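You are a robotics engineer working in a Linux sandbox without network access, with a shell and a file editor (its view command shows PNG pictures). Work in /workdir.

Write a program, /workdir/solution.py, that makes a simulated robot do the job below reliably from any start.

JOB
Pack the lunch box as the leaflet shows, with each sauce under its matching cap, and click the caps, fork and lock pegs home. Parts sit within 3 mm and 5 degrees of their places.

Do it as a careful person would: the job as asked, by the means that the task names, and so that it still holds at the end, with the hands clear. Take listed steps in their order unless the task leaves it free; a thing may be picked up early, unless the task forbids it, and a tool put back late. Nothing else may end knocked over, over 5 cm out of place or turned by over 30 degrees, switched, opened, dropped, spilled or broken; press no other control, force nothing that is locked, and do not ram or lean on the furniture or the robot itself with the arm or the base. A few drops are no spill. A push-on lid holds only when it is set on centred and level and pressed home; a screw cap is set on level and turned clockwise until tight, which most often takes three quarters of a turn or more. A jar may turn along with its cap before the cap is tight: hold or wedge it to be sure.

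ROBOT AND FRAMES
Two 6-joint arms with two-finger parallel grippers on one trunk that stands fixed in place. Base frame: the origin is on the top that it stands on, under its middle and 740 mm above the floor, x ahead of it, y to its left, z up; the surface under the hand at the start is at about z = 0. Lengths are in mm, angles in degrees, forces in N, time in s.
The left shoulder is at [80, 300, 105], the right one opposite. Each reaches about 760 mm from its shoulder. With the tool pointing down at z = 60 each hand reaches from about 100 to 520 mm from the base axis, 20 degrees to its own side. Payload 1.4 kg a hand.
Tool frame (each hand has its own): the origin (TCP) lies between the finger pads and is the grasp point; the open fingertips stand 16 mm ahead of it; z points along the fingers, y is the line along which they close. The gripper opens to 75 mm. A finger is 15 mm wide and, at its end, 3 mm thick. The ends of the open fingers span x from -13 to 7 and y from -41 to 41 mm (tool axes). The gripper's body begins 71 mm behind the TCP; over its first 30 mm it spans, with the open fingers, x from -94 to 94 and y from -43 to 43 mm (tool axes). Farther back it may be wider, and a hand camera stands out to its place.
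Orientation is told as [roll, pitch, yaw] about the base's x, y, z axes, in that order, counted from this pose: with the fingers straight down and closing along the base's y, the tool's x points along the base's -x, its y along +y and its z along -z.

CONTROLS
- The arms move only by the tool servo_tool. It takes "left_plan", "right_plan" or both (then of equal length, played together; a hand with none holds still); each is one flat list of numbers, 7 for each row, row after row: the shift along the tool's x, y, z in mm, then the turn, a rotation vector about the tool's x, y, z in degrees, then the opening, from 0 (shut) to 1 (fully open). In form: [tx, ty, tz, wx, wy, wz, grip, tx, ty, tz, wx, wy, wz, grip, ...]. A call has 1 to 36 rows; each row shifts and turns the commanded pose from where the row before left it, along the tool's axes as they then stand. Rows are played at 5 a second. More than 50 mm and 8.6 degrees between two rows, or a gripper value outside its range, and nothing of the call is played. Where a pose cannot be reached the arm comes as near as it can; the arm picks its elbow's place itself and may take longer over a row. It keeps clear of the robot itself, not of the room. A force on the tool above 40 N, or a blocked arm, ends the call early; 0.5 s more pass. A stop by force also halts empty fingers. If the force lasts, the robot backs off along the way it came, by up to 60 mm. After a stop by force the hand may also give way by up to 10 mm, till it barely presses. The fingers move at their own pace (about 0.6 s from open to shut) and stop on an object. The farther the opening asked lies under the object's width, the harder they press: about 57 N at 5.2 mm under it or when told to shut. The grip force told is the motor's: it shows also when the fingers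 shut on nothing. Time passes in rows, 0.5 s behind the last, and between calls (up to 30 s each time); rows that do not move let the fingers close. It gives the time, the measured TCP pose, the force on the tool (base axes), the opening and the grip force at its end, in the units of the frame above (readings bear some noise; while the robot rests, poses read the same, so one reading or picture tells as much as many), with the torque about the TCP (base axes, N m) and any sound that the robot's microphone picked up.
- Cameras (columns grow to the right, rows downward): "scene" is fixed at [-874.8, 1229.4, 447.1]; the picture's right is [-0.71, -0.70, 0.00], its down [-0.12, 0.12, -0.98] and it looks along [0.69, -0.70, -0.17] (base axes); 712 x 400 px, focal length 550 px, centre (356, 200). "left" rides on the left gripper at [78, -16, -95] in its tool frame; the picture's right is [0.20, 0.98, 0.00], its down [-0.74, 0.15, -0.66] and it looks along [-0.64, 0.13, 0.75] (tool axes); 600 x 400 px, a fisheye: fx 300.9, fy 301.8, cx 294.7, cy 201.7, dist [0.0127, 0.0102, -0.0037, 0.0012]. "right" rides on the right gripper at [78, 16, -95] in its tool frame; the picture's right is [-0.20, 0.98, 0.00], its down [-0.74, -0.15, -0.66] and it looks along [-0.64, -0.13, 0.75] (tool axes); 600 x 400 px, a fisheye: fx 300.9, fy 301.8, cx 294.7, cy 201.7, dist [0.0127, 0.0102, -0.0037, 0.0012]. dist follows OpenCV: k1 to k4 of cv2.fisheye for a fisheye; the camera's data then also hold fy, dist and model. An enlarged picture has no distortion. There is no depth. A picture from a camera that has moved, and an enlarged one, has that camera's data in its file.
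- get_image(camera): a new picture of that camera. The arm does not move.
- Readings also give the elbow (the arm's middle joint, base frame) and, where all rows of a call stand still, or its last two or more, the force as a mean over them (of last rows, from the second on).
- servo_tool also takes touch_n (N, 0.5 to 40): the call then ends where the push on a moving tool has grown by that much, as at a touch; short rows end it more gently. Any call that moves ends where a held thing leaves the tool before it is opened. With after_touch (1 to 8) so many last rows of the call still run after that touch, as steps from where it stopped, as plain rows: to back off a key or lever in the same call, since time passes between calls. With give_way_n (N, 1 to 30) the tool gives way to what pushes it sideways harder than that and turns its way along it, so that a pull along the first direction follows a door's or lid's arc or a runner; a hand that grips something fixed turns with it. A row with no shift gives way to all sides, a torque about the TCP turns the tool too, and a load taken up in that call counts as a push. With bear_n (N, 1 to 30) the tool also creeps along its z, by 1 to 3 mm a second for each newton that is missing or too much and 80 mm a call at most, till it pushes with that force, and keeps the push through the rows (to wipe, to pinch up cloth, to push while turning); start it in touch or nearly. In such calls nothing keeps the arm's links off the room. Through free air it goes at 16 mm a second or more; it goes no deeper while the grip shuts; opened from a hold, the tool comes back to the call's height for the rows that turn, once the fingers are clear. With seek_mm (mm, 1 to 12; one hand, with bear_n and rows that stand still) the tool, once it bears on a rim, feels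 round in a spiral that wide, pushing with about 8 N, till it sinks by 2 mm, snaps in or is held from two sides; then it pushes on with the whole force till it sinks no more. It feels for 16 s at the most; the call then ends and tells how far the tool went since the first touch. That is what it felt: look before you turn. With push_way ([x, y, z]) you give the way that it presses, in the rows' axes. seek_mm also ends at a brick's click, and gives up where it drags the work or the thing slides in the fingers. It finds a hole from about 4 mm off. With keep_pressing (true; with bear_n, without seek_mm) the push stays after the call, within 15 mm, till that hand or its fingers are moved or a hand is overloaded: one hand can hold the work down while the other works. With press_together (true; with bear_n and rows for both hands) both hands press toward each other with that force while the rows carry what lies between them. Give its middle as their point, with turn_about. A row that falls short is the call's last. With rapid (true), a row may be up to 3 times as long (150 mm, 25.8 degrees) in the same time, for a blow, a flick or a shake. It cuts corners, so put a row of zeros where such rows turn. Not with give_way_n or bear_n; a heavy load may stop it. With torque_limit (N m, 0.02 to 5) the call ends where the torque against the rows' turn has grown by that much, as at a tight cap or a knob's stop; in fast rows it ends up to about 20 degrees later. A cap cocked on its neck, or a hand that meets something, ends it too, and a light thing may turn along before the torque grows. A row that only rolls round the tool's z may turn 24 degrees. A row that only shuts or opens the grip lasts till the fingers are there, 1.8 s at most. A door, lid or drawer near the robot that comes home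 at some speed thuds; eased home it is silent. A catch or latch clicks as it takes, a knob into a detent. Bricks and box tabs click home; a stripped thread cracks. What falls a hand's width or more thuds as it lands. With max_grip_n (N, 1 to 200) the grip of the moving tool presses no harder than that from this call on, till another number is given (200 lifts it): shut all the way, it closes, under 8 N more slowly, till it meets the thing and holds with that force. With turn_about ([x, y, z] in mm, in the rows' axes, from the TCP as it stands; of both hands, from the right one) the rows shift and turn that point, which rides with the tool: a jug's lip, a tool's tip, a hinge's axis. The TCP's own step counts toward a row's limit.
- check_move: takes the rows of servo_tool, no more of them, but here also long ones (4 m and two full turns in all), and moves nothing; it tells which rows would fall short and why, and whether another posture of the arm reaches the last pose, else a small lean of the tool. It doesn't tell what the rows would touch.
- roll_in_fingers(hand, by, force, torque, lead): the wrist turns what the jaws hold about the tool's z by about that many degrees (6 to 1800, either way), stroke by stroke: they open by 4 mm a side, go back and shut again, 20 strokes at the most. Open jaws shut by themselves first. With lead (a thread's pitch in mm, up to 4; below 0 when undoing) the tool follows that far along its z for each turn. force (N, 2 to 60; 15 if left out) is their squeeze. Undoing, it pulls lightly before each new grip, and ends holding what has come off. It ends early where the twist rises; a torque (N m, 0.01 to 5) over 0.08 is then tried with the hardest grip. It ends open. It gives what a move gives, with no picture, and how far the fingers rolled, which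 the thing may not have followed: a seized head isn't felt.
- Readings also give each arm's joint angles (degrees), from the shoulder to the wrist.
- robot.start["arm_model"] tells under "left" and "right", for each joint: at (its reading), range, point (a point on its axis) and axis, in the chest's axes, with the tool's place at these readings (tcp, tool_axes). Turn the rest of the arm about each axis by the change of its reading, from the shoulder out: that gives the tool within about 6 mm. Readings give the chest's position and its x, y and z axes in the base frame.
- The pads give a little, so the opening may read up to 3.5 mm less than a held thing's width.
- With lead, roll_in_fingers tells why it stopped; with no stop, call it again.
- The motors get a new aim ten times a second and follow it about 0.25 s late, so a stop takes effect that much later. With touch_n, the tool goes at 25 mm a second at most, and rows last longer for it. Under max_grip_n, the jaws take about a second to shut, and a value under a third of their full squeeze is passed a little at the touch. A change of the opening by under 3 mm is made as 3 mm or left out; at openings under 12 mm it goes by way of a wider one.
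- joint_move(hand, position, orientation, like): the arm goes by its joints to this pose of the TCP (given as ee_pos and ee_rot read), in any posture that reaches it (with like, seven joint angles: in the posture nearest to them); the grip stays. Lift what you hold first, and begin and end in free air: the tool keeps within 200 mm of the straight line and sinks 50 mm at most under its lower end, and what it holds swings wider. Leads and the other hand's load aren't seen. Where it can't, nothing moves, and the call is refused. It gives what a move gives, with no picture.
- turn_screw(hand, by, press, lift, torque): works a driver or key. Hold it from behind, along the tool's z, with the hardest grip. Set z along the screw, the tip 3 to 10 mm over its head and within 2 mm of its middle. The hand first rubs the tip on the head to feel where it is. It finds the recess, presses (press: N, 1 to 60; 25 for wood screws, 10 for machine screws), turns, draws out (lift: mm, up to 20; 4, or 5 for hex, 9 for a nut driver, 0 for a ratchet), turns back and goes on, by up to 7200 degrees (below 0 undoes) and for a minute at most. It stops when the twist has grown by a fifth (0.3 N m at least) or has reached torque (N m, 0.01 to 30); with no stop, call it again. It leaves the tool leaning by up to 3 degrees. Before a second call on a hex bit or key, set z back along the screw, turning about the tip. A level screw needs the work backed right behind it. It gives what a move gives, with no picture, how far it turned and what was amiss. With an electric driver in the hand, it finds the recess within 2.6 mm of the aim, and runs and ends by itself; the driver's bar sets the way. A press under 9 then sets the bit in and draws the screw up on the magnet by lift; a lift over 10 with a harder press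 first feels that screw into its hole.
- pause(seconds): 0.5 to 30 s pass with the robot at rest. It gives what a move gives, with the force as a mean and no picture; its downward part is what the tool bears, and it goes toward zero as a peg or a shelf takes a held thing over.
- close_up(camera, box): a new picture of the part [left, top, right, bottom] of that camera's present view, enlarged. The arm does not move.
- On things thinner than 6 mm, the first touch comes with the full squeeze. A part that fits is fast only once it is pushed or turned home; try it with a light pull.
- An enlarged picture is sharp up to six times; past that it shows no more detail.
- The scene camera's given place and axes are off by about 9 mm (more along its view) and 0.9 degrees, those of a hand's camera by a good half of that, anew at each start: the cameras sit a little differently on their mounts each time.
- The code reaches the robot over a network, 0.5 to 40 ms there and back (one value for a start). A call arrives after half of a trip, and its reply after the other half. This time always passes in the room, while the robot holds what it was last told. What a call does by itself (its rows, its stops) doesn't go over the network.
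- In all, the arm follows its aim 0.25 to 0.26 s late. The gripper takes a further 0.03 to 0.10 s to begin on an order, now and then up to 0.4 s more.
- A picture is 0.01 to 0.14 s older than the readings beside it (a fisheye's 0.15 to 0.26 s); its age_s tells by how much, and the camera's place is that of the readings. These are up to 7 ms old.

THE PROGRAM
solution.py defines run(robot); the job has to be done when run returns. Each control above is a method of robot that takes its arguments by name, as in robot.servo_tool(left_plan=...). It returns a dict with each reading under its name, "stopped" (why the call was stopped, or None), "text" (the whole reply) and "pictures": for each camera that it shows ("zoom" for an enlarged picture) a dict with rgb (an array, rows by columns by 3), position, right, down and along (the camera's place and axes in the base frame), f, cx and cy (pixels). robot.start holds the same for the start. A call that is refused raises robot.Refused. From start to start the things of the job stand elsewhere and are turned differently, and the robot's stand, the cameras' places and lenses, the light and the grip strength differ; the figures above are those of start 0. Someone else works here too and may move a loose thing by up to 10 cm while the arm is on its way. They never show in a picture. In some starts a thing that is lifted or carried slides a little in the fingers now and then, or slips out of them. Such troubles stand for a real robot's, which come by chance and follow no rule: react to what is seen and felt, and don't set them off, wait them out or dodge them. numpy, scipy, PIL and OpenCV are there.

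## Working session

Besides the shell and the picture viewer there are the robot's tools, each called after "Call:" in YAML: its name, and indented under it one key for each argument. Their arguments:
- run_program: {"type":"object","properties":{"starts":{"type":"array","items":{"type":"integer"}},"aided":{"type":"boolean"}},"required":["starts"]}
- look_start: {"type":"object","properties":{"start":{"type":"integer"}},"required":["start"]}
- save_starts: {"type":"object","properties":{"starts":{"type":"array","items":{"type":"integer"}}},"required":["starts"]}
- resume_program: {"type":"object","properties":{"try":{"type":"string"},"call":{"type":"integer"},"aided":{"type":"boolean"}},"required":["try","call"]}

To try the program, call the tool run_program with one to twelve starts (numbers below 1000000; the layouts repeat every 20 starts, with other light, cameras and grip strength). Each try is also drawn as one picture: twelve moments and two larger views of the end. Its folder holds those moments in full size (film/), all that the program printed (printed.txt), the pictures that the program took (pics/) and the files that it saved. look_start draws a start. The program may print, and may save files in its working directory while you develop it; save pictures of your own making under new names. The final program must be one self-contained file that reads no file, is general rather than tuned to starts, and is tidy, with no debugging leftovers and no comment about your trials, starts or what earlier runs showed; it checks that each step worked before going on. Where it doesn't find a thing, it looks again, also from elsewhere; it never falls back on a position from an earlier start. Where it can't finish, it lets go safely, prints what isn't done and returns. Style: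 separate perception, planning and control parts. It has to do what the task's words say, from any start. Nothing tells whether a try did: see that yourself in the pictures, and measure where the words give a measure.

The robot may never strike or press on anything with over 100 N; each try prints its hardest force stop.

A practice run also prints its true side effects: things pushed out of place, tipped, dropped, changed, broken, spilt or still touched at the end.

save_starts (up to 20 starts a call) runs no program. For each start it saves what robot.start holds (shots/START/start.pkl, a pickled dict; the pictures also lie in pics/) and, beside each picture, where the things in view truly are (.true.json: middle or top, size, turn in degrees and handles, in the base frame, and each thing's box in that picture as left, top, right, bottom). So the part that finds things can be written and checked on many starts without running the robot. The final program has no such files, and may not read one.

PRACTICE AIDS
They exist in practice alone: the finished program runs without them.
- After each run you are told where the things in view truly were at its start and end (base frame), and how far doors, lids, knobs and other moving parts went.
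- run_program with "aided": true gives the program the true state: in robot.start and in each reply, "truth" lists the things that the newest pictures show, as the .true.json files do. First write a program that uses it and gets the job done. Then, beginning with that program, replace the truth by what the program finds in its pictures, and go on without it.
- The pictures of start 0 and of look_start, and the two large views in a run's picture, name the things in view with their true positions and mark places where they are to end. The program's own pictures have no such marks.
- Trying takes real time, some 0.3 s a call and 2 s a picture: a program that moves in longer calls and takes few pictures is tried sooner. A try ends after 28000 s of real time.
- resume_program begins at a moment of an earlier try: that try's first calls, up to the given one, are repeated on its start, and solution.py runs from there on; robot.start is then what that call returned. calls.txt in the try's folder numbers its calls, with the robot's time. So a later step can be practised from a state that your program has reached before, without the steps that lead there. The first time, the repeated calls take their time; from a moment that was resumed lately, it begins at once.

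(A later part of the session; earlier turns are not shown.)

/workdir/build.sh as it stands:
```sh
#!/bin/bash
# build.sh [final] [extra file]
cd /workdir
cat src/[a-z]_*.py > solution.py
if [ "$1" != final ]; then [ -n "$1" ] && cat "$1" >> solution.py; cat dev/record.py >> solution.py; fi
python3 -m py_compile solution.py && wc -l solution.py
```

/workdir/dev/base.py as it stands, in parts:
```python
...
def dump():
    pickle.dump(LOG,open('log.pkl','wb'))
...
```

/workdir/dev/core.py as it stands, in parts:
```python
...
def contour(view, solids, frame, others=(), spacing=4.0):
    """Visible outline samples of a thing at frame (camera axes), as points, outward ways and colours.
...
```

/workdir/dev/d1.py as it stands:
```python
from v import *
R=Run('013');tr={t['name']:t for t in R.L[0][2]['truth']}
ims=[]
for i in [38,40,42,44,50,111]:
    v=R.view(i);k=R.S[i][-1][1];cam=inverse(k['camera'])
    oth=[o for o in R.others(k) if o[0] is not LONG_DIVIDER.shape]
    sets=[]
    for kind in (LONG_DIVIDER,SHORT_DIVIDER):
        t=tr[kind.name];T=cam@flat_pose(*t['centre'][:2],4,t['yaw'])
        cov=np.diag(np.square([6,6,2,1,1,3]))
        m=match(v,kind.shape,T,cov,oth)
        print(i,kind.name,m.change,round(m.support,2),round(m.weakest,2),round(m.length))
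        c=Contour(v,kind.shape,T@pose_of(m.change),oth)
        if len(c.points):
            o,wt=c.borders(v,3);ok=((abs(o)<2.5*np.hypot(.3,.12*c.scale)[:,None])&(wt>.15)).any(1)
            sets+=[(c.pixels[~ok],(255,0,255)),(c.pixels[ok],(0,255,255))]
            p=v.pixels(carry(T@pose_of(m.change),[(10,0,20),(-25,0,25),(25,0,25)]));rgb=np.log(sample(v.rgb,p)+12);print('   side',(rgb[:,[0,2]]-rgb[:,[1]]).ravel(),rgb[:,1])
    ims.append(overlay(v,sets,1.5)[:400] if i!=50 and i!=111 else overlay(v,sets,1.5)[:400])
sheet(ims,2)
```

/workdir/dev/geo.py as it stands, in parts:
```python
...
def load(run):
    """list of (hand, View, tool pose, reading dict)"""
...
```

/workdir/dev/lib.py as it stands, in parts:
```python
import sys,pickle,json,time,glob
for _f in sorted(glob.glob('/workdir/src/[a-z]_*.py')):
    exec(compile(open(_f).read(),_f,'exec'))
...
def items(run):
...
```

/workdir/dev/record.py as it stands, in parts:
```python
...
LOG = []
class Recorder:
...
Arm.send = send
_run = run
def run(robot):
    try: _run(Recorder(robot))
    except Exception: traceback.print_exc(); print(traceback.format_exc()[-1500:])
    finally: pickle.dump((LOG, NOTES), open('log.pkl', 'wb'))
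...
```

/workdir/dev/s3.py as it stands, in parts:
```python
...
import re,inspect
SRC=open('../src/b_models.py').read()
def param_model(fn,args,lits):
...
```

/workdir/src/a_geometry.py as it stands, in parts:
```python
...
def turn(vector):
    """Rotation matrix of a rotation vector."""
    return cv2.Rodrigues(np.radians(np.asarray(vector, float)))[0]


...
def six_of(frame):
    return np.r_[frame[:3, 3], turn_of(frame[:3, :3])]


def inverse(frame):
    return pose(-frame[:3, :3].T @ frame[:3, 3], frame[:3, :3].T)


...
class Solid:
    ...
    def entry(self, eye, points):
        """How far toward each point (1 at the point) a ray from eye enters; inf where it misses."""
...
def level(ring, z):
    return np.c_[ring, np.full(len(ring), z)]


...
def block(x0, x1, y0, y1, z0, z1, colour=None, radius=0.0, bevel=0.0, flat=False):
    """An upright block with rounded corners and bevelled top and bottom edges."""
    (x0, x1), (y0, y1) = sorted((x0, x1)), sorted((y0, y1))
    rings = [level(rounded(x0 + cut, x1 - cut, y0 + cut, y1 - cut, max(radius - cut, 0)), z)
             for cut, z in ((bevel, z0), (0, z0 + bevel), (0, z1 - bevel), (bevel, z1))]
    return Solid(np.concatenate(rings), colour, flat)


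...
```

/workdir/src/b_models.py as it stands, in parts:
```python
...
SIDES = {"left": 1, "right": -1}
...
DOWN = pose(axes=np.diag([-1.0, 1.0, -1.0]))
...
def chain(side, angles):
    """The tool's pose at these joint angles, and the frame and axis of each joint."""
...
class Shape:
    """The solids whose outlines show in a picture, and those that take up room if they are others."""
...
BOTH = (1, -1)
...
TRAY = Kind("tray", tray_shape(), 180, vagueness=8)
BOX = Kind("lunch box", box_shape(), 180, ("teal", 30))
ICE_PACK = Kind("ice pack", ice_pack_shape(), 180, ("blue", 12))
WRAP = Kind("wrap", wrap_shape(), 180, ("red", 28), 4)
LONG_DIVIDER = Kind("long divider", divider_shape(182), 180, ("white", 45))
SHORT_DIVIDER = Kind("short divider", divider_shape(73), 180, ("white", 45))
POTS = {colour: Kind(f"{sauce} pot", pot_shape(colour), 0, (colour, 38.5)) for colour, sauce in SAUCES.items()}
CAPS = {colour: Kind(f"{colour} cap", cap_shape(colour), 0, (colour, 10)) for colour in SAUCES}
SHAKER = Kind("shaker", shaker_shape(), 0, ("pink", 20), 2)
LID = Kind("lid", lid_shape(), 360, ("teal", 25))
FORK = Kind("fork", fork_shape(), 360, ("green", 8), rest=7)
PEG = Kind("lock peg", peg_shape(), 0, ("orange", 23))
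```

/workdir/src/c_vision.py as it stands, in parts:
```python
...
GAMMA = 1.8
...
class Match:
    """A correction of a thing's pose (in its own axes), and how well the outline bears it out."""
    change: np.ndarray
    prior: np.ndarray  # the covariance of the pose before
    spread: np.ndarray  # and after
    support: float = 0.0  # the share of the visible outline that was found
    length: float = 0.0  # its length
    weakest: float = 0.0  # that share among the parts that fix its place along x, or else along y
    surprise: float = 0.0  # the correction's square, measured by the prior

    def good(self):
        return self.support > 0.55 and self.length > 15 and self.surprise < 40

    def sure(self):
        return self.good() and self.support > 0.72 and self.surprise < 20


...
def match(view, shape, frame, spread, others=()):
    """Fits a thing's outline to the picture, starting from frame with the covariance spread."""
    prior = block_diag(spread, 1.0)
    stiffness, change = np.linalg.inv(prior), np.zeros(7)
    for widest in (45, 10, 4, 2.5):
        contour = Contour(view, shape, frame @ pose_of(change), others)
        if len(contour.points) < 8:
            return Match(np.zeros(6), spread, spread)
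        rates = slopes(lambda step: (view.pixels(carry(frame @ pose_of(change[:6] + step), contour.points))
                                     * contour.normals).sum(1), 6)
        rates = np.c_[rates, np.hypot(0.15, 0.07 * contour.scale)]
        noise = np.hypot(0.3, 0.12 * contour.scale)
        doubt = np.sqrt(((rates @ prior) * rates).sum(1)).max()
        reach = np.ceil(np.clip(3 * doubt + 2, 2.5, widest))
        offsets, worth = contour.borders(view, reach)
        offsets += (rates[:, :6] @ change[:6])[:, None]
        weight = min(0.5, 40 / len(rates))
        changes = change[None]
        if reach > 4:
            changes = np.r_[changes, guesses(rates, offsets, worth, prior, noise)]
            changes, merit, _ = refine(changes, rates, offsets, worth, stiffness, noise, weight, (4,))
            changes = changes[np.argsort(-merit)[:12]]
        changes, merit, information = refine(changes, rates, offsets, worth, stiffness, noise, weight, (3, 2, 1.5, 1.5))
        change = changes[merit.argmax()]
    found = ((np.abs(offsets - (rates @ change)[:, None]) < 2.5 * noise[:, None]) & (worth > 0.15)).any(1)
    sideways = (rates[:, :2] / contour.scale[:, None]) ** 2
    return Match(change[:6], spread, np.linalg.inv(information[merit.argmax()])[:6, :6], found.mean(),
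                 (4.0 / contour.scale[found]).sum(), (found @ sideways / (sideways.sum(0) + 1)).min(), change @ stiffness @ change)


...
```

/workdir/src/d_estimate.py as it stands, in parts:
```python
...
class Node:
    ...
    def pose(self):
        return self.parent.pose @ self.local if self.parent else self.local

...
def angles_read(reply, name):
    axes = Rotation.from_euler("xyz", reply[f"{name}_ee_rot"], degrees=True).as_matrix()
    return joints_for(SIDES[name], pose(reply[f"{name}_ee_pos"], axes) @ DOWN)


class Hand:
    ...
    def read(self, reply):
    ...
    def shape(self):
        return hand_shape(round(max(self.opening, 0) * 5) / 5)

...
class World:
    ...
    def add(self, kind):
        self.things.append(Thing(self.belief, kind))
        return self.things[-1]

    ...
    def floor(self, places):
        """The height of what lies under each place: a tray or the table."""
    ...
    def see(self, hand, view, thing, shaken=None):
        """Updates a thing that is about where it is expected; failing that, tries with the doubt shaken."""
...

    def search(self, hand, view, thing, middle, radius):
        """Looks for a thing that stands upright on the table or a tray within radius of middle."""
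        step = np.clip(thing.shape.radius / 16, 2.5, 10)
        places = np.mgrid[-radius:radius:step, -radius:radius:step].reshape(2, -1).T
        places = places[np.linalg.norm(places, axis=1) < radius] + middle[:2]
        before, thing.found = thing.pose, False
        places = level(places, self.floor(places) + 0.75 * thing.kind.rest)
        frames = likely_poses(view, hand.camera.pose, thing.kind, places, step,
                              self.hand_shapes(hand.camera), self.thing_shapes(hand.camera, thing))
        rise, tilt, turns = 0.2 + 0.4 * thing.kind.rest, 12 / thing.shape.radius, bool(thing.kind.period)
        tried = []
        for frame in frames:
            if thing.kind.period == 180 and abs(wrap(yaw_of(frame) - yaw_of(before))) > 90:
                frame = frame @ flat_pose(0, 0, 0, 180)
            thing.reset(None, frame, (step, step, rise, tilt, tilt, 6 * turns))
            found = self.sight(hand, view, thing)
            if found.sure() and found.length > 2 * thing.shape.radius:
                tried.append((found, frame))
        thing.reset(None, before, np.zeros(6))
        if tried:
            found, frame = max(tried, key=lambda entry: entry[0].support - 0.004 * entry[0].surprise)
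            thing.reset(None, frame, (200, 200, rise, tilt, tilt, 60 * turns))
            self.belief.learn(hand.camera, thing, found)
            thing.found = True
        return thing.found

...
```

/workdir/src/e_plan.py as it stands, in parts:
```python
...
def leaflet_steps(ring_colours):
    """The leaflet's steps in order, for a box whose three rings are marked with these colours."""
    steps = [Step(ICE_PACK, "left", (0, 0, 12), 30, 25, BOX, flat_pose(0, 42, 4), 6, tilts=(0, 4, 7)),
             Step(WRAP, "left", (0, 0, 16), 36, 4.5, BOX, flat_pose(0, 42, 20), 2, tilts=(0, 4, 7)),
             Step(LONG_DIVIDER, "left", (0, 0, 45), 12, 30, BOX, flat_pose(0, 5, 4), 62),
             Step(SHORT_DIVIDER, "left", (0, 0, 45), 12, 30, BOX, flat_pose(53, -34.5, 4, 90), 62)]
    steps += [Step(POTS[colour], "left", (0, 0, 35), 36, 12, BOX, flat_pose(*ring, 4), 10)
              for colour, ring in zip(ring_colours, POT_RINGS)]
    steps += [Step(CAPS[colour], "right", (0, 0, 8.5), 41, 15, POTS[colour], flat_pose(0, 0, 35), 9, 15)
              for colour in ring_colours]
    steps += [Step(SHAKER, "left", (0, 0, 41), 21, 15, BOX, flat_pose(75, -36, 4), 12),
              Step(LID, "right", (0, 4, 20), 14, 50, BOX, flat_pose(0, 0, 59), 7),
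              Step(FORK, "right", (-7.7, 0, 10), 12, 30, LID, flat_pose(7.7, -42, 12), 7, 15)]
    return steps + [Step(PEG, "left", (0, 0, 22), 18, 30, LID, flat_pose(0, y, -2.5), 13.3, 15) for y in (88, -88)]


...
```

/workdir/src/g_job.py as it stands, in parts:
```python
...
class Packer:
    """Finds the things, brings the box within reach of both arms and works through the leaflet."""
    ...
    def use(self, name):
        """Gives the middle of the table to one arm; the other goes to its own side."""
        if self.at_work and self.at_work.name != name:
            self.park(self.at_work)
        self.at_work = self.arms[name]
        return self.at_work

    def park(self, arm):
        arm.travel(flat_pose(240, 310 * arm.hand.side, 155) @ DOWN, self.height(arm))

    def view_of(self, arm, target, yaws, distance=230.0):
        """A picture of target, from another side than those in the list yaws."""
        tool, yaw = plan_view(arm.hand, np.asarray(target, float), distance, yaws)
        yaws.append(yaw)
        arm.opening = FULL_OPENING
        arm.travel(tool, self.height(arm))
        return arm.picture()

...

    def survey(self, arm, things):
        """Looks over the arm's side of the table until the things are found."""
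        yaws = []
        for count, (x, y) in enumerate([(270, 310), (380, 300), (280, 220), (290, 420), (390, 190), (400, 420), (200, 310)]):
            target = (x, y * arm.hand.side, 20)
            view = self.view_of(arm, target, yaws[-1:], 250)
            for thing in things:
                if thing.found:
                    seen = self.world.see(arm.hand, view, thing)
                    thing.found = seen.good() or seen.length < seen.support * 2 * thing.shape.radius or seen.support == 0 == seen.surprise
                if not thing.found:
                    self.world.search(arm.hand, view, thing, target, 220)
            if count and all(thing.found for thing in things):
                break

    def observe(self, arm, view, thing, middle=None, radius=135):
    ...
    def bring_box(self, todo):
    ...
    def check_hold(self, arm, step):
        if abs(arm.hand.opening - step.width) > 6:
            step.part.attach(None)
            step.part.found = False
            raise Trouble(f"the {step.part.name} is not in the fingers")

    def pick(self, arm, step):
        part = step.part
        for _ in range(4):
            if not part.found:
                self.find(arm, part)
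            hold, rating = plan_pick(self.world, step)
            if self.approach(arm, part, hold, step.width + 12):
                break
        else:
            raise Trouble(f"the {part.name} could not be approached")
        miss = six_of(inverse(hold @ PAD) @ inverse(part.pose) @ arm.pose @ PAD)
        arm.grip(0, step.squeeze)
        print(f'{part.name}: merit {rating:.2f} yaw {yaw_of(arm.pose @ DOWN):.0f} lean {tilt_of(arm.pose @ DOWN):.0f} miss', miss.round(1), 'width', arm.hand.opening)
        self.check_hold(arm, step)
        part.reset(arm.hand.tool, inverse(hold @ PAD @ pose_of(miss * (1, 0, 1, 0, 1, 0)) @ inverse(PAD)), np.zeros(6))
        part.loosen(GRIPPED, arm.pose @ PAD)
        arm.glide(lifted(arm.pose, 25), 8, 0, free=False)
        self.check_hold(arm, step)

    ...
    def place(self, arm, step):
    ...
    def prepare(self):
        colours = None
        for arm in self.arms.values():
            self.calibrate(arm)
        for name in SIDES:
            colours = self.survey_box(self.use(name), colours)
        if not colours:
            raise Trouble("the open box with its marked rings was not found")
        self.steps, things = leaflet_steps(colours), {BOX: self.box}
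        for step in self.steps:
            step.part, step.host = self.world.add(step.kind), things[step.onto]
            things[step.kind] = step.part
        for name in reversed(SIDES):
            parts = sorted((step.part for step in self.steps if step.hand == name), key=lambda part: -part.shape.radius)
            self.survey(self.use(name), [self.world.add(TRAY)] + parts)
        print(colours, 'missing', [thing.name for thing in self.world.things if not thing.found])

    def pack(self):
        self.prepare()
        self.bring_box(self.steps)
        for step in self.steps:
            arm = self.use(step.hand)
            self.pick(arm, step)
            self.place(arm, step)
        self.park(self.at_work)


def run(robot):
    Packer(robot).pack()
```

View /workdir/pics/m.png

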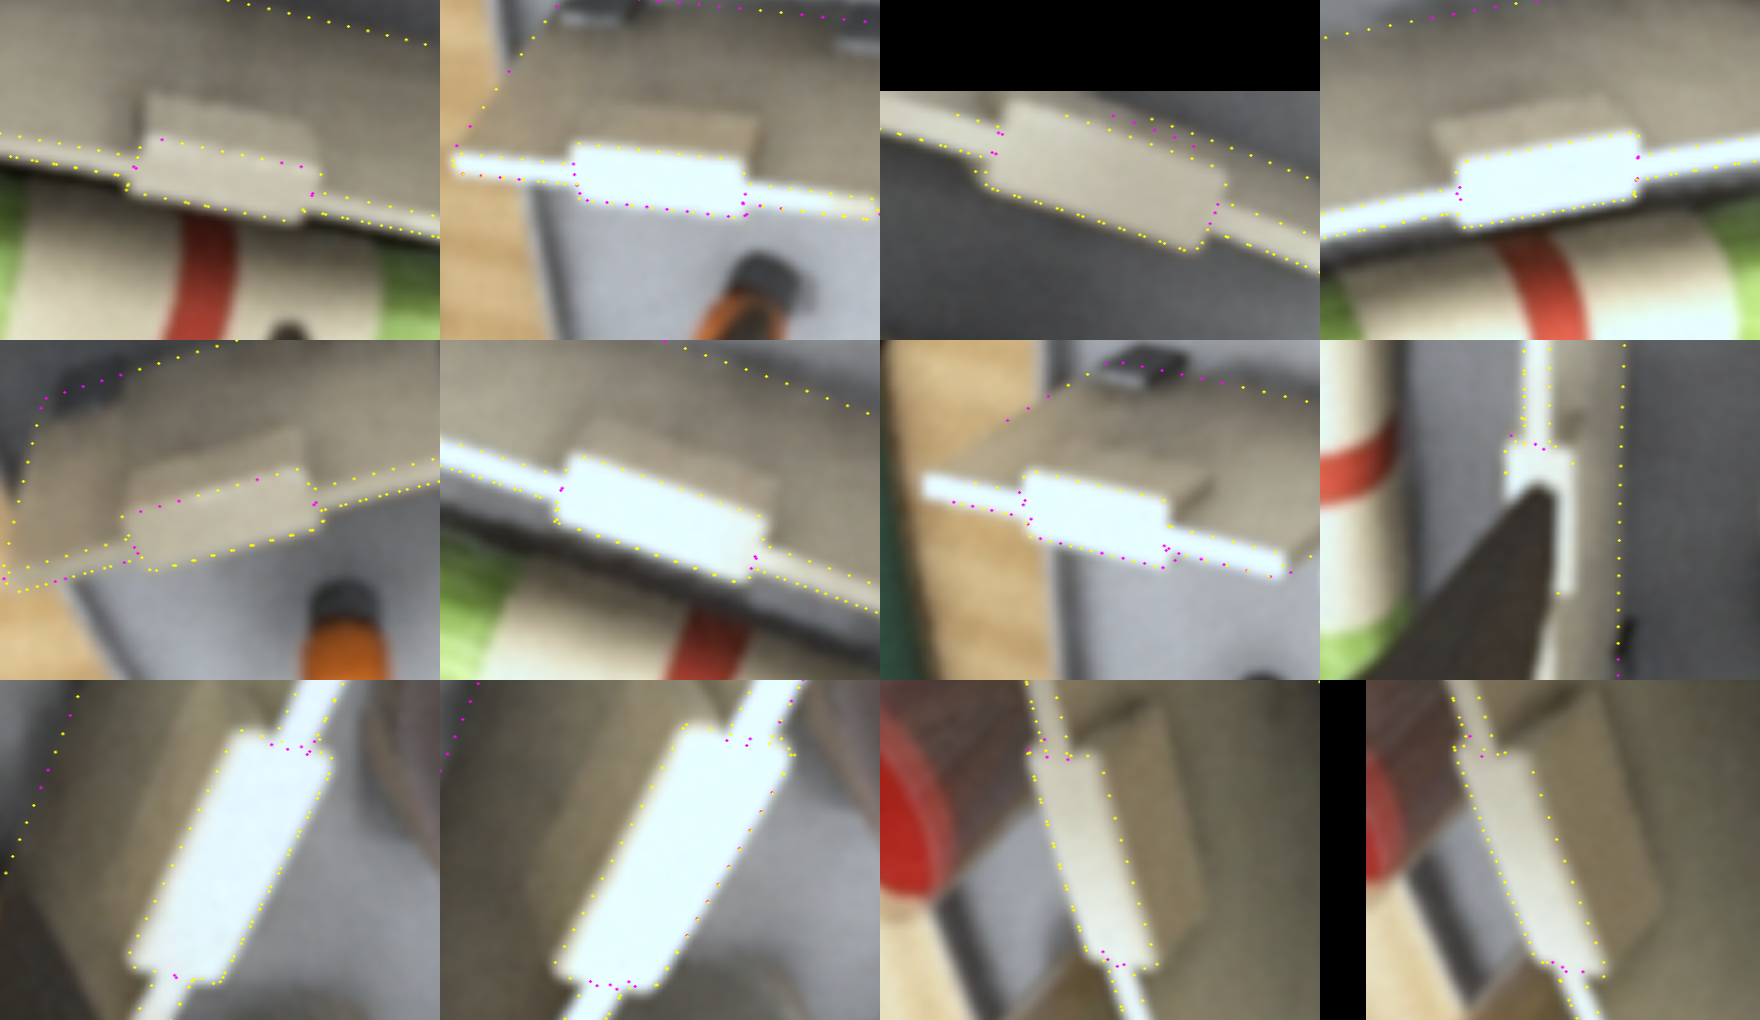

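```bash
cd /workdir && cat > dev/ed.py <<'EOF'
def sub(f,a,b,n=1):
    f='/workdir/src/'+{'a':'a_geometry','b':'b_models','c':'c_vision','d':'d_estimate','e':'e_plan','f':'f_control','g':'g_job'}[f]+'.py'
    s=open(f).read(); assert s.count(a)>=1,(f,a); assert n!=1 or s.count(a)==1,('many',f,a); open(f,'w').write(s.replace(a,b))
EOF
cd dev && python3 - <<'EOF'
from ed import sub
sub('b','''    body = [block(-length / 2, length / 2, -2, 2, 0, 50.7, "cream"), block(-15, 15, -6, 6, 36, 51.7, "cream", 1, 1)]
    tops = [block(s * 15, s * length / 2, -2, 2, 50.65, 50.7, "white", flat=True) for s in BOTH]
    return Shape(body + tops + [block(-14.7, 14.7, -5.7, 5.7, 51.45, 51.5, "white", 1, flat=True)])
''','''    plate, handle = (-length / 2, length / 2, -2.05, 2.05), (-14.7, 14.7, -5.8, 5.8)
    return Shape([block(*plate, 0, 50.7, "cream"), block(*handle, 36, 50.5, "cream"),
                  block(*plate, 50.7, 50.75, "white"), block(*handle, 50.5, 50.55, "white")])
''')
sub('c','''        self.rgb = light ** (1 / GAMMA) * np.float32(gains)
''','''        self.rgb = np.minimum(light ** (1 / GAMMA) * np.float32(gains), 255 * min(gains))
''')
sub('c','"cream": (0.03, -0.17, 0.25)','"cream": (0.04, -0.13, 0.25)')
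EOF
OMP_NUM_THREADS=1 python3 d1.py | grep -v side
```

```text
38 long divider [ 0.9  -6.11  2.09  0.71  0.09  0.41] 0.87 0.79 676
38 short divider [ 1.33 -2.82  0.9   1.61 -0.15  0.23] 0.77 0.72 280
40 long divider [-1.55 -0.89 -0.51  0.62  0.81  0.11] 0.91 0.73 452
40 short divider [0. 0. 0. 0. 0. 0.] 0.0 0.0 0
42 long divider [-1.02 -2.46  1.31  0.66  0.32  0.15] 0.84 0.82 651
42 short divider [-0.66 -1.82  1.48  1.08 -0.54 -0.59] 0.8 0.76 299
44 long divider [-1.77 -2.23  1.73  0.89  0.05  0.13] 0.91 0.88 717
44 short divider [ 1.3   1.18 -2.04  1.09 -0.62 -0.51] 0.7 0.41 215
50 long divider [-1.62 -1.45  1.04  0.58  0.07 -0.02] 0.88 0.67 496
50 short divider [-2.1   0.28  0.24  1.36  0.39  0.2 ] 1.0 0.87 96
111 long divider [-2.64 -3.25  0.37  0.36 -0.05 -0.18] 0.86 0.73 384
111 short divider [0. 0. 0. 0. 0. 0.] 0.0 0.0 0
```

View /workdir/pics/m.png

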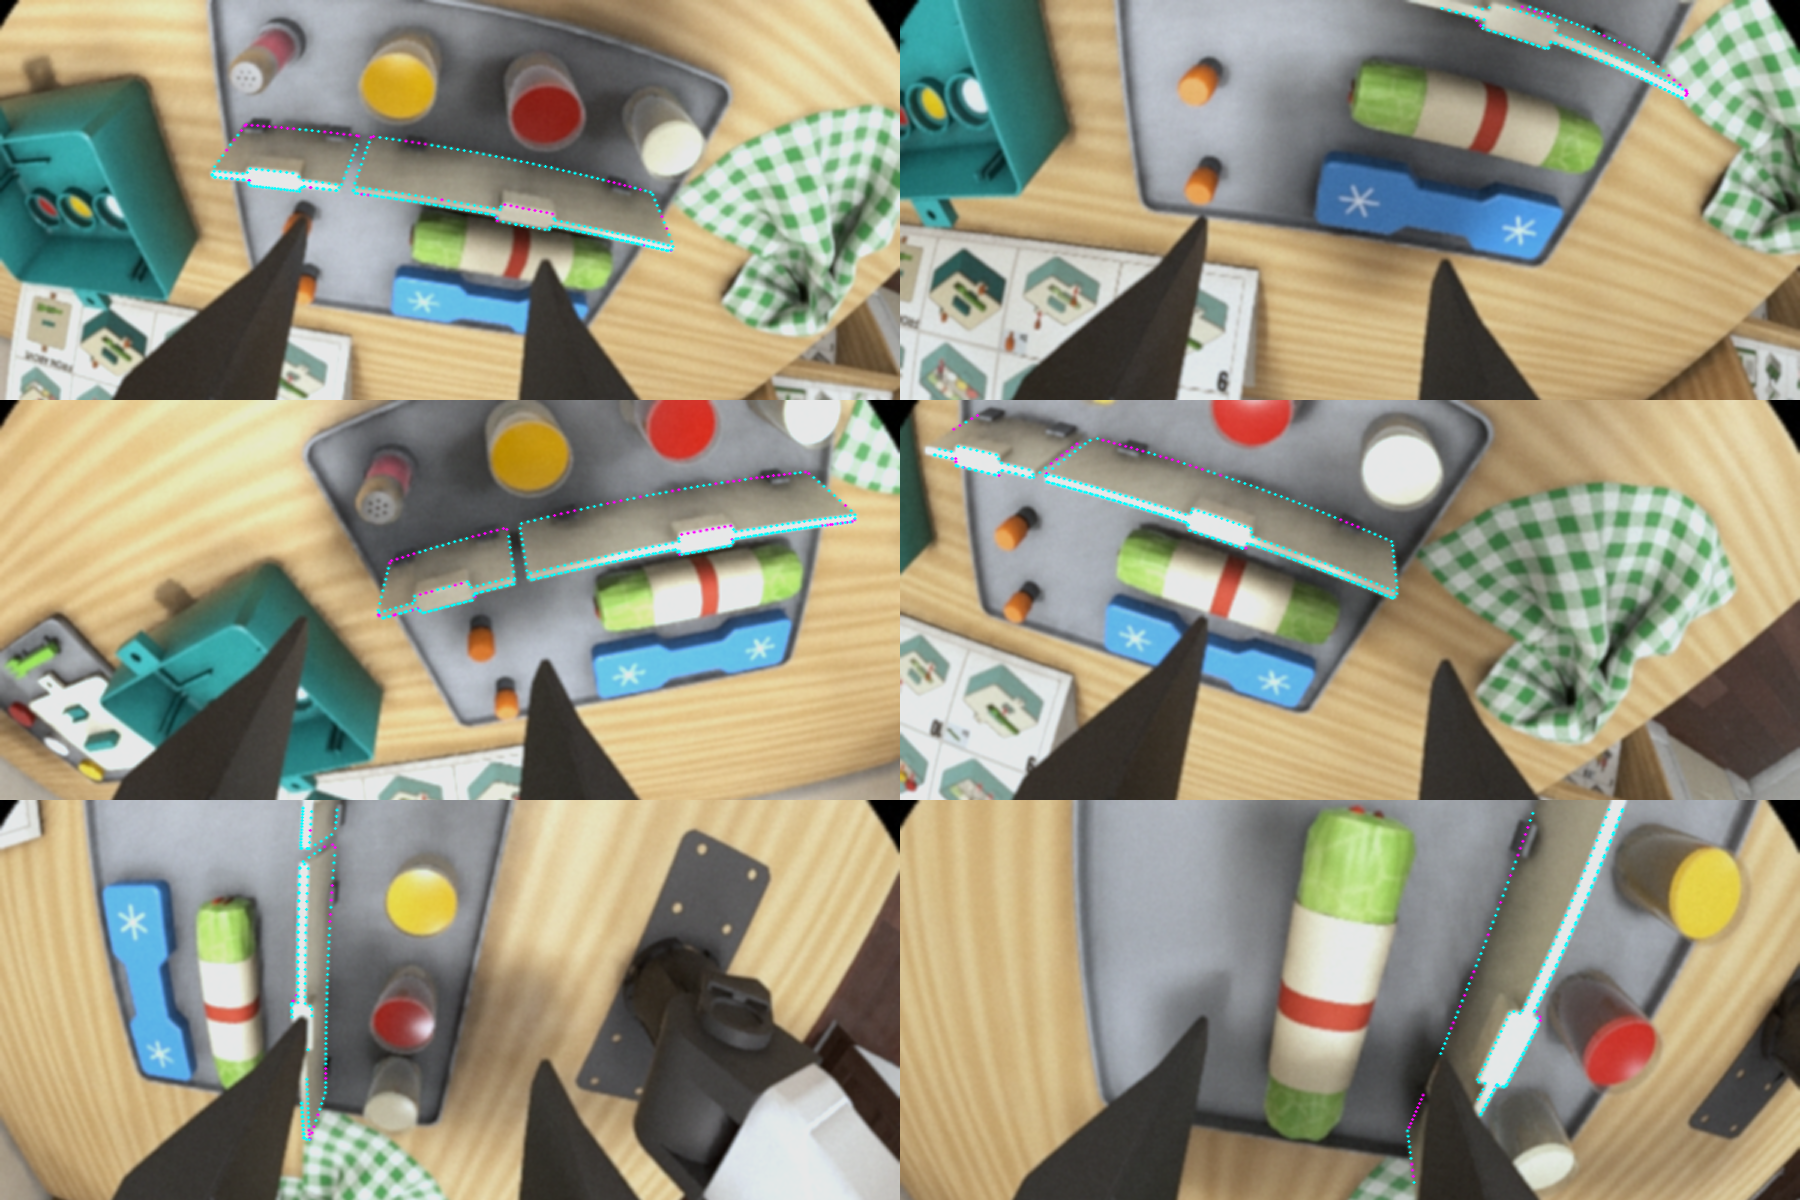

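```bash
cd /workdir/dev && python3 - <<'EOF'
from ed import sub
sub('d','''    def search(self, hand, view, thing, middle, radius):
        """Looks for a thing that stands upright on the table or a tray within radius of middle."""''','''    def search(self, hand, view, thing, middle, radius, lowest=0):
        """Looks for an upright thing within radius of middle: on the table, or on a tray if lowest is above it."""''')
sub('d','''        places = level(places, self.floor(places) + 0.75 * thing.kind.rest)
''','''        places = level(places, self.floor(places))
        places = places[places[:, 2] >= lowest] + (0, 0, 0.75 * thing.kind.rest)
''')
sub('d','''if found.sure() and found.length > 2 * thing.shape.radius:''','''if found.sure() and found.weakest > 0.55 and found.length > 2 * thing.shape.radius:''')
sub('d','''key=lambda entry: entry[0].support - 0.004 * entry[0].surprise)''','''key=lambda entry: entry[0].support + entry[0].weakest - 0.008 * entry[0].surprise)''')
sub('c','''    weakest: float = 0.0  # that share among the parts that fix its place along x, or else along y
''','''    weakest: float = 0.0  # that share among the parts that fix its place along x, or else along y
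    in_view: float = 0.0  # the length of the visible outline
''')
sub('c','''(sideways.sum(0) + 1)).min(), change @ stiffness @ change)''','''(sideways.sum(0) + 1)).min(),
                 (4.0 / contour.scale).sum(), change @ stiffness @ change)''')
sub('g','''    def survey(self, arm, things):
        """Looks over the arm's side of the table until the things are found."""
        yaws = []
        for count, (x, y) in enumerate([(270, 310), (380, 300), (280, 220), (290, 420), (390, 190), (400, 420), (200, 310)]):
            target = (x, y * arm.hand.side, 20)
            view = self.view_of(arm, target, yaws[-1:], 250)
            for thing in things:
                if thing.found:
                    seen = self.world.see(arm.hand, view, thing)
                    thing.found = seen.good() or seen.length < seen.support * 2 * thing.shape.radius or seen.support == 0 == seen.surprise
                if not thing.found:
                    self.world.search(arm.hand, view, thing, target, 220)
            if count and all(thing.found for thing in things):
                break
''','''    def survey(self, arm, tray, parts):
        """Looks over the arm's side of the table until its tray and the parts are found."""
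        yaws = []
        for count, (x, y) in enumerate([(-45, 0), (10, -30), (-50, 40), (-70, -50), (40, 40), (0, -110), (0, 110)]):
            middle = tray.pose[:3, 3] if tray.found else np.array([320, 300 * arm.hand.side, 0])
            view = self.view_of(arm, middle + (x, y * arm.hand.side, 20), yaws[-1:], 260)
            for thing in [tray] + parts:
                if thing.found:
                    seen = self.world.see(arm.hand, view, thing)
                    thing.found = seen.good() or seen.in_view < 2 * thing.shape.radius
                if not thing.found:
                    on_tray = tray.found and count < 3
                    self.world.search(arm.hand, view, thing, tray.pose[:3, 3] if on_tray else middle, 260 - 60 * on_tray, on_tray)
            if count and all(thing.found for thing in [tray] + parts):
                break
''')
sub('g','self.survey(self.use(name), [self.world.add(TRAY)] + parts)','self.survey(self.use(name), self.world.add(TRAY), parts)')
sub('g','if abs(arm.hand.opening - step.width) > 6:','if not -9 < arm.hand.opening - step.width < 5:')
sub('g',"'width', arm.hand.opening)","'width', arm.hand.opening, arm.reply[arm.name + '_finger_force'])")
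sub('e','36, 4.5, BOX','36, 4, BOX')
sub('g','''        self.prepare()
        self.bring_box(self.steps)
        for step in self.steps:
            arm = self.use(step.hand)
            self.pick(arm, step)
            self.place(arm, step)
        self.park(self.at_work)
''','''        self.prepare()
        self.bring_box(self.steps)
        self.work()

    def work(self):
        for step in self.steps[len(self.done):]:
            self.carry_out(step)
            self.done.append(step)
        self.park(self.at_work)

    def carry_out(self, step):
        arm = self.use(step.hand)
        self.pick(arm, step)
        self.place(arm, step)
''')
s=open('record.py').read()
s=s.replace('''_run = run
def run(robot):
    try: _run(Recorder(robot))
''','''RESUME = globals().get('RESUME')
_KINDS = {k.name: k for k in [TRAY, BOX, ICE_PACK, WRAP, LONG_DIVIDER, SHORT_DIVIDER, *POTS.values(), *CAPS.values(), SHAKER, LID, FORK, PEG]}
class _Save(pickle.Pickler):
    def persistent_id(self, o):
        if isinstance(o, type) and globals().get(o.__name__) is o and o.__module__ == Packer.__module__: return ('class', o.__name__)
        if isinstance(o, Kind): return ('kind', o.name)
        if isinstance(o, Shape): return ('shape', [k.name for k in _KINDS.values() if k.shape is o][0])
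        if isinstance(o, Recorder): return ('robot', '')
        if isinstance(o, dict) and 'pictures' in o: return ('reply', '')
def _load(path, robot):
    class Load(pickle.Unpickler):
        def persistent_load(self, p):
            return {'class': lambda n: globals()[n], 'kind': lambda n: _KINDS[n], 'shape': lambda n: _KINDS[n].shape, 'robot': lambda n: robot, 'reply': lambda n: robot.start}[p[0]](p[1])
    return Load(open(path, 'rb')).load()
_carry_out = Packer.carry_out
def carry_out(self, step):
    k = self.steps.index(step); print(f'[{k} @call {len(LOG) - 1} cpu {time.process_time():.0f}]', end=' ')
    _Save(open(f'ck{k}.pkl', 'wb')).dump(self)
    return _carry_out(self, step)
Packer.carry_out = carry_out
def _resume(robot):
    packer = _load(RESUME, robot)
    colours = [c for s in packer.steps for c in POTS if s.kind is POTS[c]]
    for old, new in zip(packer.steps, leaflet_steps(colours)):
        old.__dict__.update({k: v for k, v in new.__dict__.items() if k not in ('part', 'host')})
    packer.work()
_run = run
def run(robot):
    try: (_resume if RESUME else _run)(Recorder(robot))
''').replace("traceback.print_exc(); print(traceback.format_exc()[-1500:])","print(traceback.format_exc()[-700:])")
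open('record.py','w').write(s)
EOF
cd .. && ./build.sh
```

```text
1633 solution.py
```

Call:
run_program:
  starts: [0]
  aided: true

```text
start 0: the program ran to its end; ended at 376 s after 214 calls; force stops 0; side effects: none; picture: runs/014_start0/film.png
truly, at the start (base frame, mm): lunch box middle [342.0, 25.0, 33.0], turned 97.0 degrees; ice pack middle [410.0, 371.0, 12.0], turned -88.0 degrees; rolled lettuce wrap middle [340.0, 368.0, 20.0], turned -88.0 degrees; long divider middle [281.0, 354.0, 30.0], turned -88.0 degrees; short divider middle [285.0, 219.0, 30.0], turned -88.0 degrees; ketchup pot middle [226.0, 347.0, 26.0], turned -88.0 degrees; mustard pot middle [228.0, 277.0, 26.0], turned -88.0 degrees; mayo pot middle [223.0, 417.0, 26.0], turned -88.0 degrees; mini shaker middle [229.0, 207.0, 29.0], turned -88.0 degrees; lunch box lid middle [359.0, -229.0, 20.0], turned -92.0 degrees; red pot cap middle [294.0, -372.0, 10.0], turned -92.0 degrees; yellow pot cap middle [430.0, -376.0, 10.0], turned -92.0 degrees; white pot cap middle [362.0, -374.0, 10.0], turned -92.0 degrees; lunch fork middle [236.0, -216.0, 17.0], turned -92.0 degrees; lock peg middle [415.0, 224.0, 19.0], turned -88.0 degrees; lock peg middle [350.0, 221.0, 19.0], turned -88.0 degrees
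truly, at the end (base frame, mm): lunch box middle [201.0, 20.0, 33.0], turned 90.0 degrees; ice pack middle [159.0, 20.0, 12.0], turned -90.0 degrees; rolled lettuce wrap middle [159.0, 18.0, 36.0], turned -90.0 degrees; long divider middle [196.0, 19.0, 30.0], turned 90.0 degrees; short divider middle [234.0, 73.0, 30.0], turned 0.0 degrees; ketchup pot middle [226.0, 347.0, 26.0], turned -88.0 degrees; mustard pot middle [228.0, 277.0, 26.0], turned -88.0 degrees; mayo pot middle [223.0, 417.0, 26.0], turned -88.0 degrees; mini shaker middle [229.0, 207.0, 29.0], turned -88.0 degrees; lunch box lid middle [359.0, -229.0, 20.0], turned -92.0 degrees; red pot cap middle [294.0, -372.0, 10.0], turned -92.0 degrees; yellow pot cap middle [430.0, -376.0, 10.0], turned -92.0 degrees; white pot cap middle [362.0, -374.0, 10.0], turned -92.0 degrees; lunch fork middle [236.0, -216.0, 17.0], turned -92.0 degrees; lock peg middle [415.0, 224.0, 19.0], turned -88.0 degrees; lock peg middle [350.0, 221.0, 19.0], turned -88.0 degrees
 [-0.7  0.6 -0.3 -0.2 -0.4 -0.4]
[1 @call 95 cpu 27] wrap: merit 1.23 yaw -88 lean 0 miss [ 0.5 -0.4 -0.4 -0.   0.1 -0.1] width 30.2 4.8
   see 0.39/114 0.98/436 chg [ 1.  -2.3 -0.6  0.6 -0.3  0.2] off [ 1.6 -5.6 55.5  0.  -0.2  0.1] sd [1.2 0.7 1.1 0.8 1.6 0.8]
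   see 0.48/137 1.00/290 chg [ 0.5 -2.5 -0.1  0.4  0.2  0.4] off [ 0.3 -1.7  6.3  0.1 -0.4  0.1] sd [1.3 0.7 1.2 0.8 1.7 0.8]
   see 0.41/118 0.99/289 chg [ 0.7 -2.4 -0.4  0.6 -0.1  0.2] off [ 0.2 -0.5  5.7 -0.1 -0.   0.3] sd [1.3 0.7 1.2 0.8 1.8 0.8]
   down [ 1.4  0.4  0.2  0.3 -0.4 -0. ] [0.6, 0.1, 1.5]
   set 0.82/347 [ 1.3  0.7  0.5  1.8  0.2 -0. ]
[2 @call 129 cpu 28] long divider: merit 1.44 yaw 92 lean 6 miss [ 0.2 -0.1 -0.5  0.3 -0.1  0.1] width 11.4 25.9
   see 0.76/327 0.98/496 chg [-0.   0.9 -0.3  1.2  0.3  0.1] off [ 0.3  2.6 73.5  1.4  0.2  0.2] sd [1.  0.2 0.8 0.2 0.8 0.1]
   see 0.71/294 0.99/491 chg [-0.4 -0.   0.  -0.1  0.4  0.1] off [-0.3 -0.5 65.4 -0.3  0.3 -0.2] sd [1.  0.2 0.7 0.2 0.7 0.1]
   down [ 0.4 -0.4  0.8  0.1 -0.1 -0.1] [1.6, -0.7, 2.3]
   set 0.97/477 [ 0.8  0.1  0.1  0.3 -0.5 -0.2]
[3 @call 161 cpu 29] short divider: merit 1.44 yaw -88 lean 12 miss [ 0.3 -0.2 -0.7 -0.1 -0.2 -0.3] width 11.2 27.0
   see 0.54/126 0.99/399 chg [ 0.1  0.6  1.2  0.6 -0.6 -0. ] off [ 1.8 -1.9 73.1  0.1 -0.2 -0.1] sd [1.7 0.8 1.1 0.7 1.6 0.7]
   see 0.59/136 0.99/406 chg [ 0.1  0.5 -0.1  0.5  0.6 -0. ] off [ 0.1  2.  64.4  0.6  0.5  0.1] sd [0.5 0.2 0.7 0.2 0.4 0.2]
   see 0.58/131 0.99/394 chg [0.1 0.  0.  0.  0.  0. ] off [-0.4 -0.2 65.7  0.2  0.1 -0. ] sd [0.5 0.2 0.6 0.2 0.4 0.2]
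   down [ 0.2 -0.  -0.6 -0.1 -0.  -0. ] [0.6, -0.3, 1.9]
   set 0.96/227 [-0.4 -0.1  0.4  0.2 -0.5 -0.2]
[4 @call 198 cpu 30] ketchup pot: merit 0.98 yaw 0 lean 15 miss [ -5.5  -1.5 -27.5   0.5  -0.4  -0.2] width 0.0 10.4
ile "solution.py", line 1570, in run
    Packer(robot).pack()
    ~~~~~~~~~~~~~~~~~~^^
  File "solution.py", line 1555, in pack
    self.work()
    ~~~~~~~~~^^
  File "solution.py", line 1559, in work
    self.carry_out(step)
    ~~~~~~~~~~~~~~^^^^^^
  File "solution.py", line 1620, in carry_out
    return _carry_out(self, step)
  File "solution.py", line 1565, in carry_out
    self.pick(arm, step)
    ~~~~~~~~~^^^^^^^^^^^
  File "solution.py", line 1455, in pick
    self.check_hold(arm, step)
    ~~~~~~~~~~~~~~~^^^^^^^^^^^
  File "solution.py", line 1440, in check_hold
    raise Trouble(f"the {step.part.name} is not in the fingers")
<run_path>.Trouble: the ketchup pot is not in the fingers
```

```bash
cd /workdir; head -20 runs/014_start0/printed.txt; python3 - <<'EOF'
import pickle,numpy as np
L,N=pickle.load(open('/workdir/runs/014_start0/log.pkl','rb'))
for i,(n,k,r) in enumerate(L):
    t=r.get('text','')
    ex=[l for l in t.split('\n') if not l.startswith(('left_','right_','time_s','chest','left joints','right joints'))]
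    if n=='servo_tool' and (ex or r['stopped']): print(i,r['left_ee_pos'],r['left_ee_rot'],r['stopped'],ex)
last=None
for i,(n,k,r) in enumerate(L):
    for t in r.get('truth',[]):
        if t['name']=='lunch box' and (t['centre'],t['yaw'])!=last: last=(t['centre'],t['yaw']);print(i,last)
EOF
```

```text
('red', 'yellow', 'white') missing []
box [331.  26.] 97 goal [190.  20.] 90
box [190.  19.] 90 goal [190.  20.] 90
[0 @call 55 cpu 26] ice pack: merit 0.80 yaw -88 lean 0 miss [-0.4  0.3 -0.5  0.  -0.1  0. ] width 29.6 23.3
   see 1.00/149 0.99/428 chg [-0.9 -0.   1.7  0.8  0.5 -0. ] off [ 0.2 -8.8 71.2  0.8  0.4 -0.1] sd [0.3 0.2 0.5 0.5 0.5 0.1]
   see 0.88/130 1.00/233 chg [ 0.2  0.2 -0.2  0.2 -0.   0.2] off [ 0.2 -1.2  9.6  0.  -0.2  0.3] sd [0.2 0.2 0.4 0.4 0.4 0.1]
   see 0.92/136 1.00/234 chg [ 0.3  0.1 -0.5  0.2  0.2  0.1] off [ 0.3 -1.1  9.2  0.3  0.   0.3] sd [0.2 0.2 0.4 0.4 0.4 0.1]
   see 0.90/135 1.00/233 chg [ 0.1  0.1 -0.1  0.1 -0.  -0. ] off [ 0.2 -1.  10.1  0.1 -0.   0. ] sd [0.2 0.2 0.4 0.4 0.4 0.1]
   down [ 0.2 -0.2 -0.4 -0.1 -0.   0.1] [-0.1, -0.1, 1.7]
   set 0.74/249 [-0.7  0.6 -0.3 -0.2 -0.4 -0.4]
[1 @call 95 cpu 27] wrap: merit 1.23 yaw -88 lean 0 miss [ 0.5 -0.4 -0.4 -0.   0.1 -0.1] width 30.2 4.8
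   see 0.39/114 0.98/436 chg [ 1.  -2.3 -0.6  0.6 -0.3  0.2] off [ 1.6 -5.6 55.5  0.  -0.2  0.1] sd [1.2 0.7 1.1 0.8 1.6 0.8]
   see 0.48/137 1.00/290 chg [ 0.5 -2.5 -0.1  0.4  0.2  0.4] off [ 0.3 -1.7  6.3  0.1 -0.4  0.1] sd [1.3 0.7 1.2 0.8 1.7 0.8]
   see 0.41/118 0.99/289 chg [ 0.7 -2.4 -0.4  0.6 -0.1  0.2] off [ 0.2 -0.5  5.7 -0.1 -0.   0.3] sd [1.3 0.7 1.2 0.8 1.8 0.8]
   down [ 1.4  0.4  0.2  0.3 -0.4 -0. ] [0.6, 0.1, 1.5]
   set 0.82/347 [ 1.3  0.7  0.5  1.8  0.2 -0. ]
[2 @call 129 cpu 28] long divider: merit 1.44 yaw 92 lean 6 miss [ 0.2 -0.1 -0.5  0.3 -0.1  0.1] width 11.4 25.9
   see 0.76/327 0.98/496 chg [-0.   0.9 -0.3  1.2  0.3  0.1] off [ 0.3  2.6 73.5  1.4  0.2  0.2] sd [1.  0.2 0.8 0.2 0.8 0.1]
   see 0.71/294 0.99/491 chg [-0.4 -0.   0.  -0.1  0.4  0.1] off [-0.3 -0.5 65.4 -0.3  0.3 -0.2] sd [1.  0.2 0.7 0.2 0.7 0.1]
   down [ 0.4 -0.4  0.8  0.1 -0.1 -0.1] [1.6, -0.7, 2.3]
202 [223.4, 349.0, 79.0] [0.8, -14.7, 2.7] None ["left hand out of reach, approached as far as the arm can: row 4 (row 4: the arm would meet the robot's body; short by 5.0 mm and 0.0 degrees)"]
204 [222.7, 349.0, 78.4] [0.6, -14.5, 3.1] None ["left hand out of reach, approached as far as the arm can: row 1 (row 1: the arm would meet the robot's body; short by 6.0 mm and 1.0 degrees)"]
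205 [222.7, 349.0, 78.4] [0.6, -14.5, 3.1] None ["left hand out of reach, approached as far as the arm can: row 1 (row 1: the arm would meet the robot's body; short by 8.0 mm and 1.0 degrees)"]
206 [222.7, 349.0, 78.4] [0.6, -14.5, 3.1] None ["left hand out of reach, approached as far as the arm can: row 1 (row 1: the arm would meet the robot's body; short by 7.0 mm and 1.0 degrees)"]
207 [222.7, 349.0, 78.3] [0.6, -14.5, 3.1] None ["left hand out of reach, approached as far as the arm can: row 1 (row 1: the arm would meet the robot's body; short by 8.0 mm and 1.0 degrees)"]
208 [222.6, 348.9, 78.3] [0.6, -14.5, 3.1] None ["left hand out of reach, approached as far as the arm can: row 1 (row 1: the arm would meet the robot's body; short by 7.0 mm and 1.0 degrees)"]
209 [222.6, 348.9, 78.3] [0.6, -14.5, 3.1] None ["left hand out of reach, approached as far as the arm can: row 1 (row 1: the arm would meet the robot's body; short by 6.0 mm and 1.0 degrees)"]
210 [222.6, 348.9, 78.3] [0.6, -14.5, 3.1] None ["left hand out of reach, approached as far as the arm can: row 1 (row 1: the arm would meet the robot's body; short by 4.0 mm and 1.0 degrees)"]
211 [222.6, 348.9, 78.3] [0.6, -14.5, 3.1] None ["left hand out of reach, approached as far as the arm can: row 1 (row 1: the arm would meet the robot's body; short by 5.0 mm and 1.0 degrees)"]
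212 [222.6, 348.9, 78.3] [0.6, -14.5, 3.1] None ["left hand out of reach, approached as far as the arm can: row 1 (row 1: the arm would meet the robot's body; short by 5.0 mm and 1.0 degrees)"]
213 [222.6, 348.9, 78.2] [0.6, -14.5, 3.1] None ["left hand out of reach, approached as far as the arm can: row 1 (row 1: the arm would meet the robot's body; short by 5.0 mm and 1.0 degrees)"]
0 ([342.0, 25.0, 33.0], 97.0)
48 ([341.0, 25.0, 33.0], 96.0)
49 ([200.0, 19.0, 34.0], 91.0)
50 ([201.0, 19.0, 33.0], 90.0)
89 ([201.0, 20.0, 33.0], 90.0)
```

View /workdir/runs/014_start0/film.png

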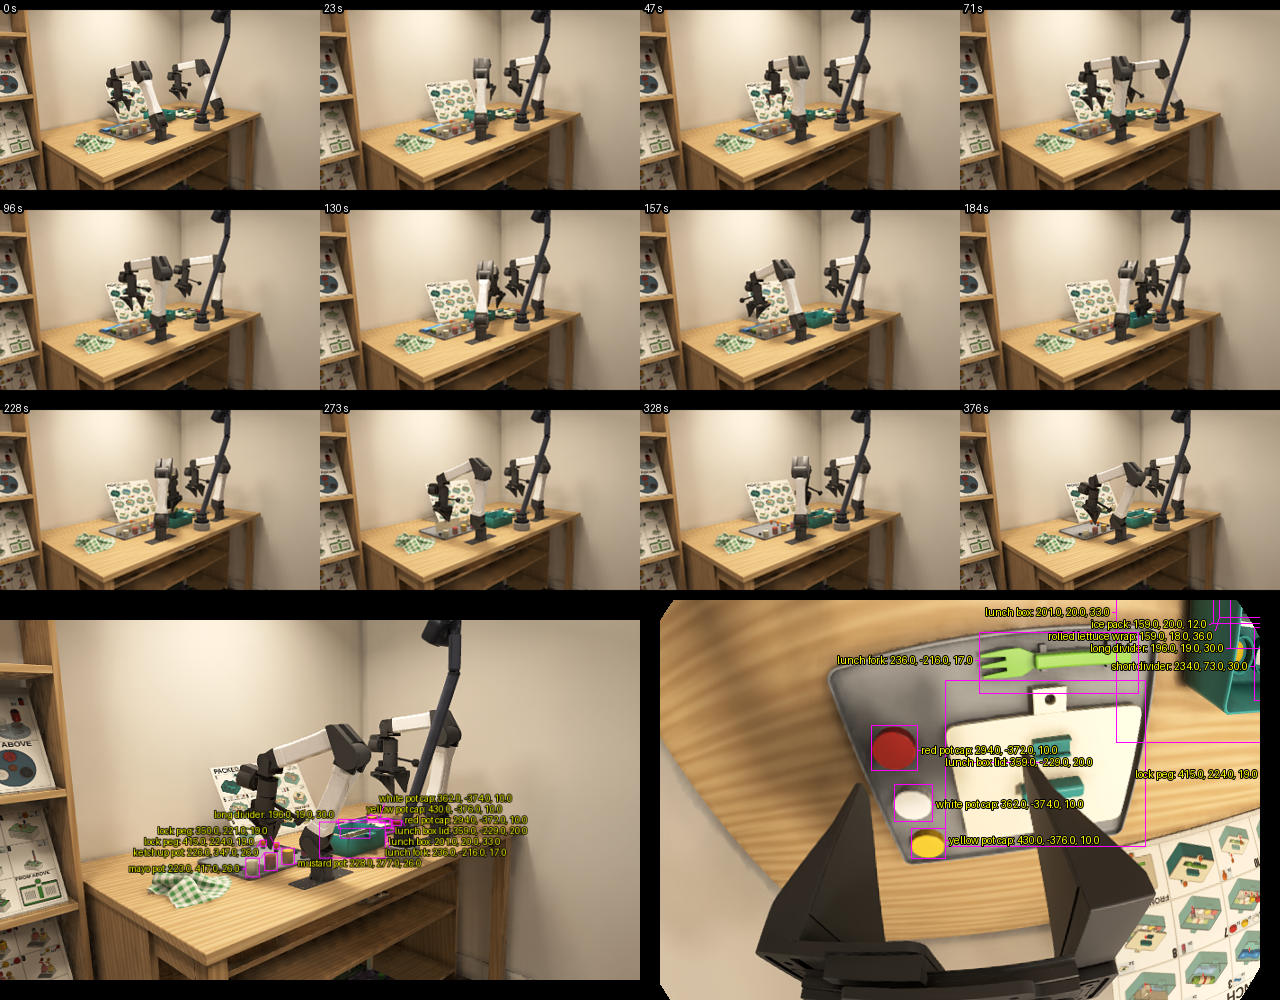

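```bash
cd /workdir && cat > dev/x_probe.py <<'EOF'


def _probe(robot, name, frames):
    here = chain(SIDES[name], angles_read(robot.start, name))[0]
    fs = [here] + list(frames)
    rows = np.c_[[six_of(inverse(a) @ b) for a, b in zip(fs, fs[1:])], np.full(len(frames), 0.6)]
    return robot.check_move(**{name + '_plan': rows.ravel().tolist()})['text']

def run(robot):
    out = []
    def tool(p, yaw, lean): return pose(p, turn((0, 0, yaw)) @ turn((0, -lean, 0))) @ DOWN
    for yaw in (0, 20, 40, 60, 80, 100, -20, -40, -60, -80, -100):
        for lean in (0, 12):
            for z in (45, 120):
                fs = [tool((330, 300, z), yaw, lean), tool((100, 300, z), yaw, lean)]
                t = _probe(robot, 'left', fs); out.append(('own', yaw, lean, z, fs, t))
    for y in (90, 40, -10, -60):
        for yaw in (0, -30, -60, -90, -120, -150, 30):
            for lean, z in ((0, 50), (12, 50), (0, 130)):
                fs = [tool((300, 200, z), yaw, lean), tool((270, y, z), yaw, lean), tool((20, y, z), yaw, lean)]
                t = _probe(robot, 'left', fs); out.append(('mast', yaw, lean, z, fs, t))
    pickle.dump(out, open('probe.pkl', 'wb'))
    for o in out[:3] + out[60:63]: print(o[:4], o[5])
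EOF
./build.sh dev/x_probe.py
```

```text
1656 solution.py
```

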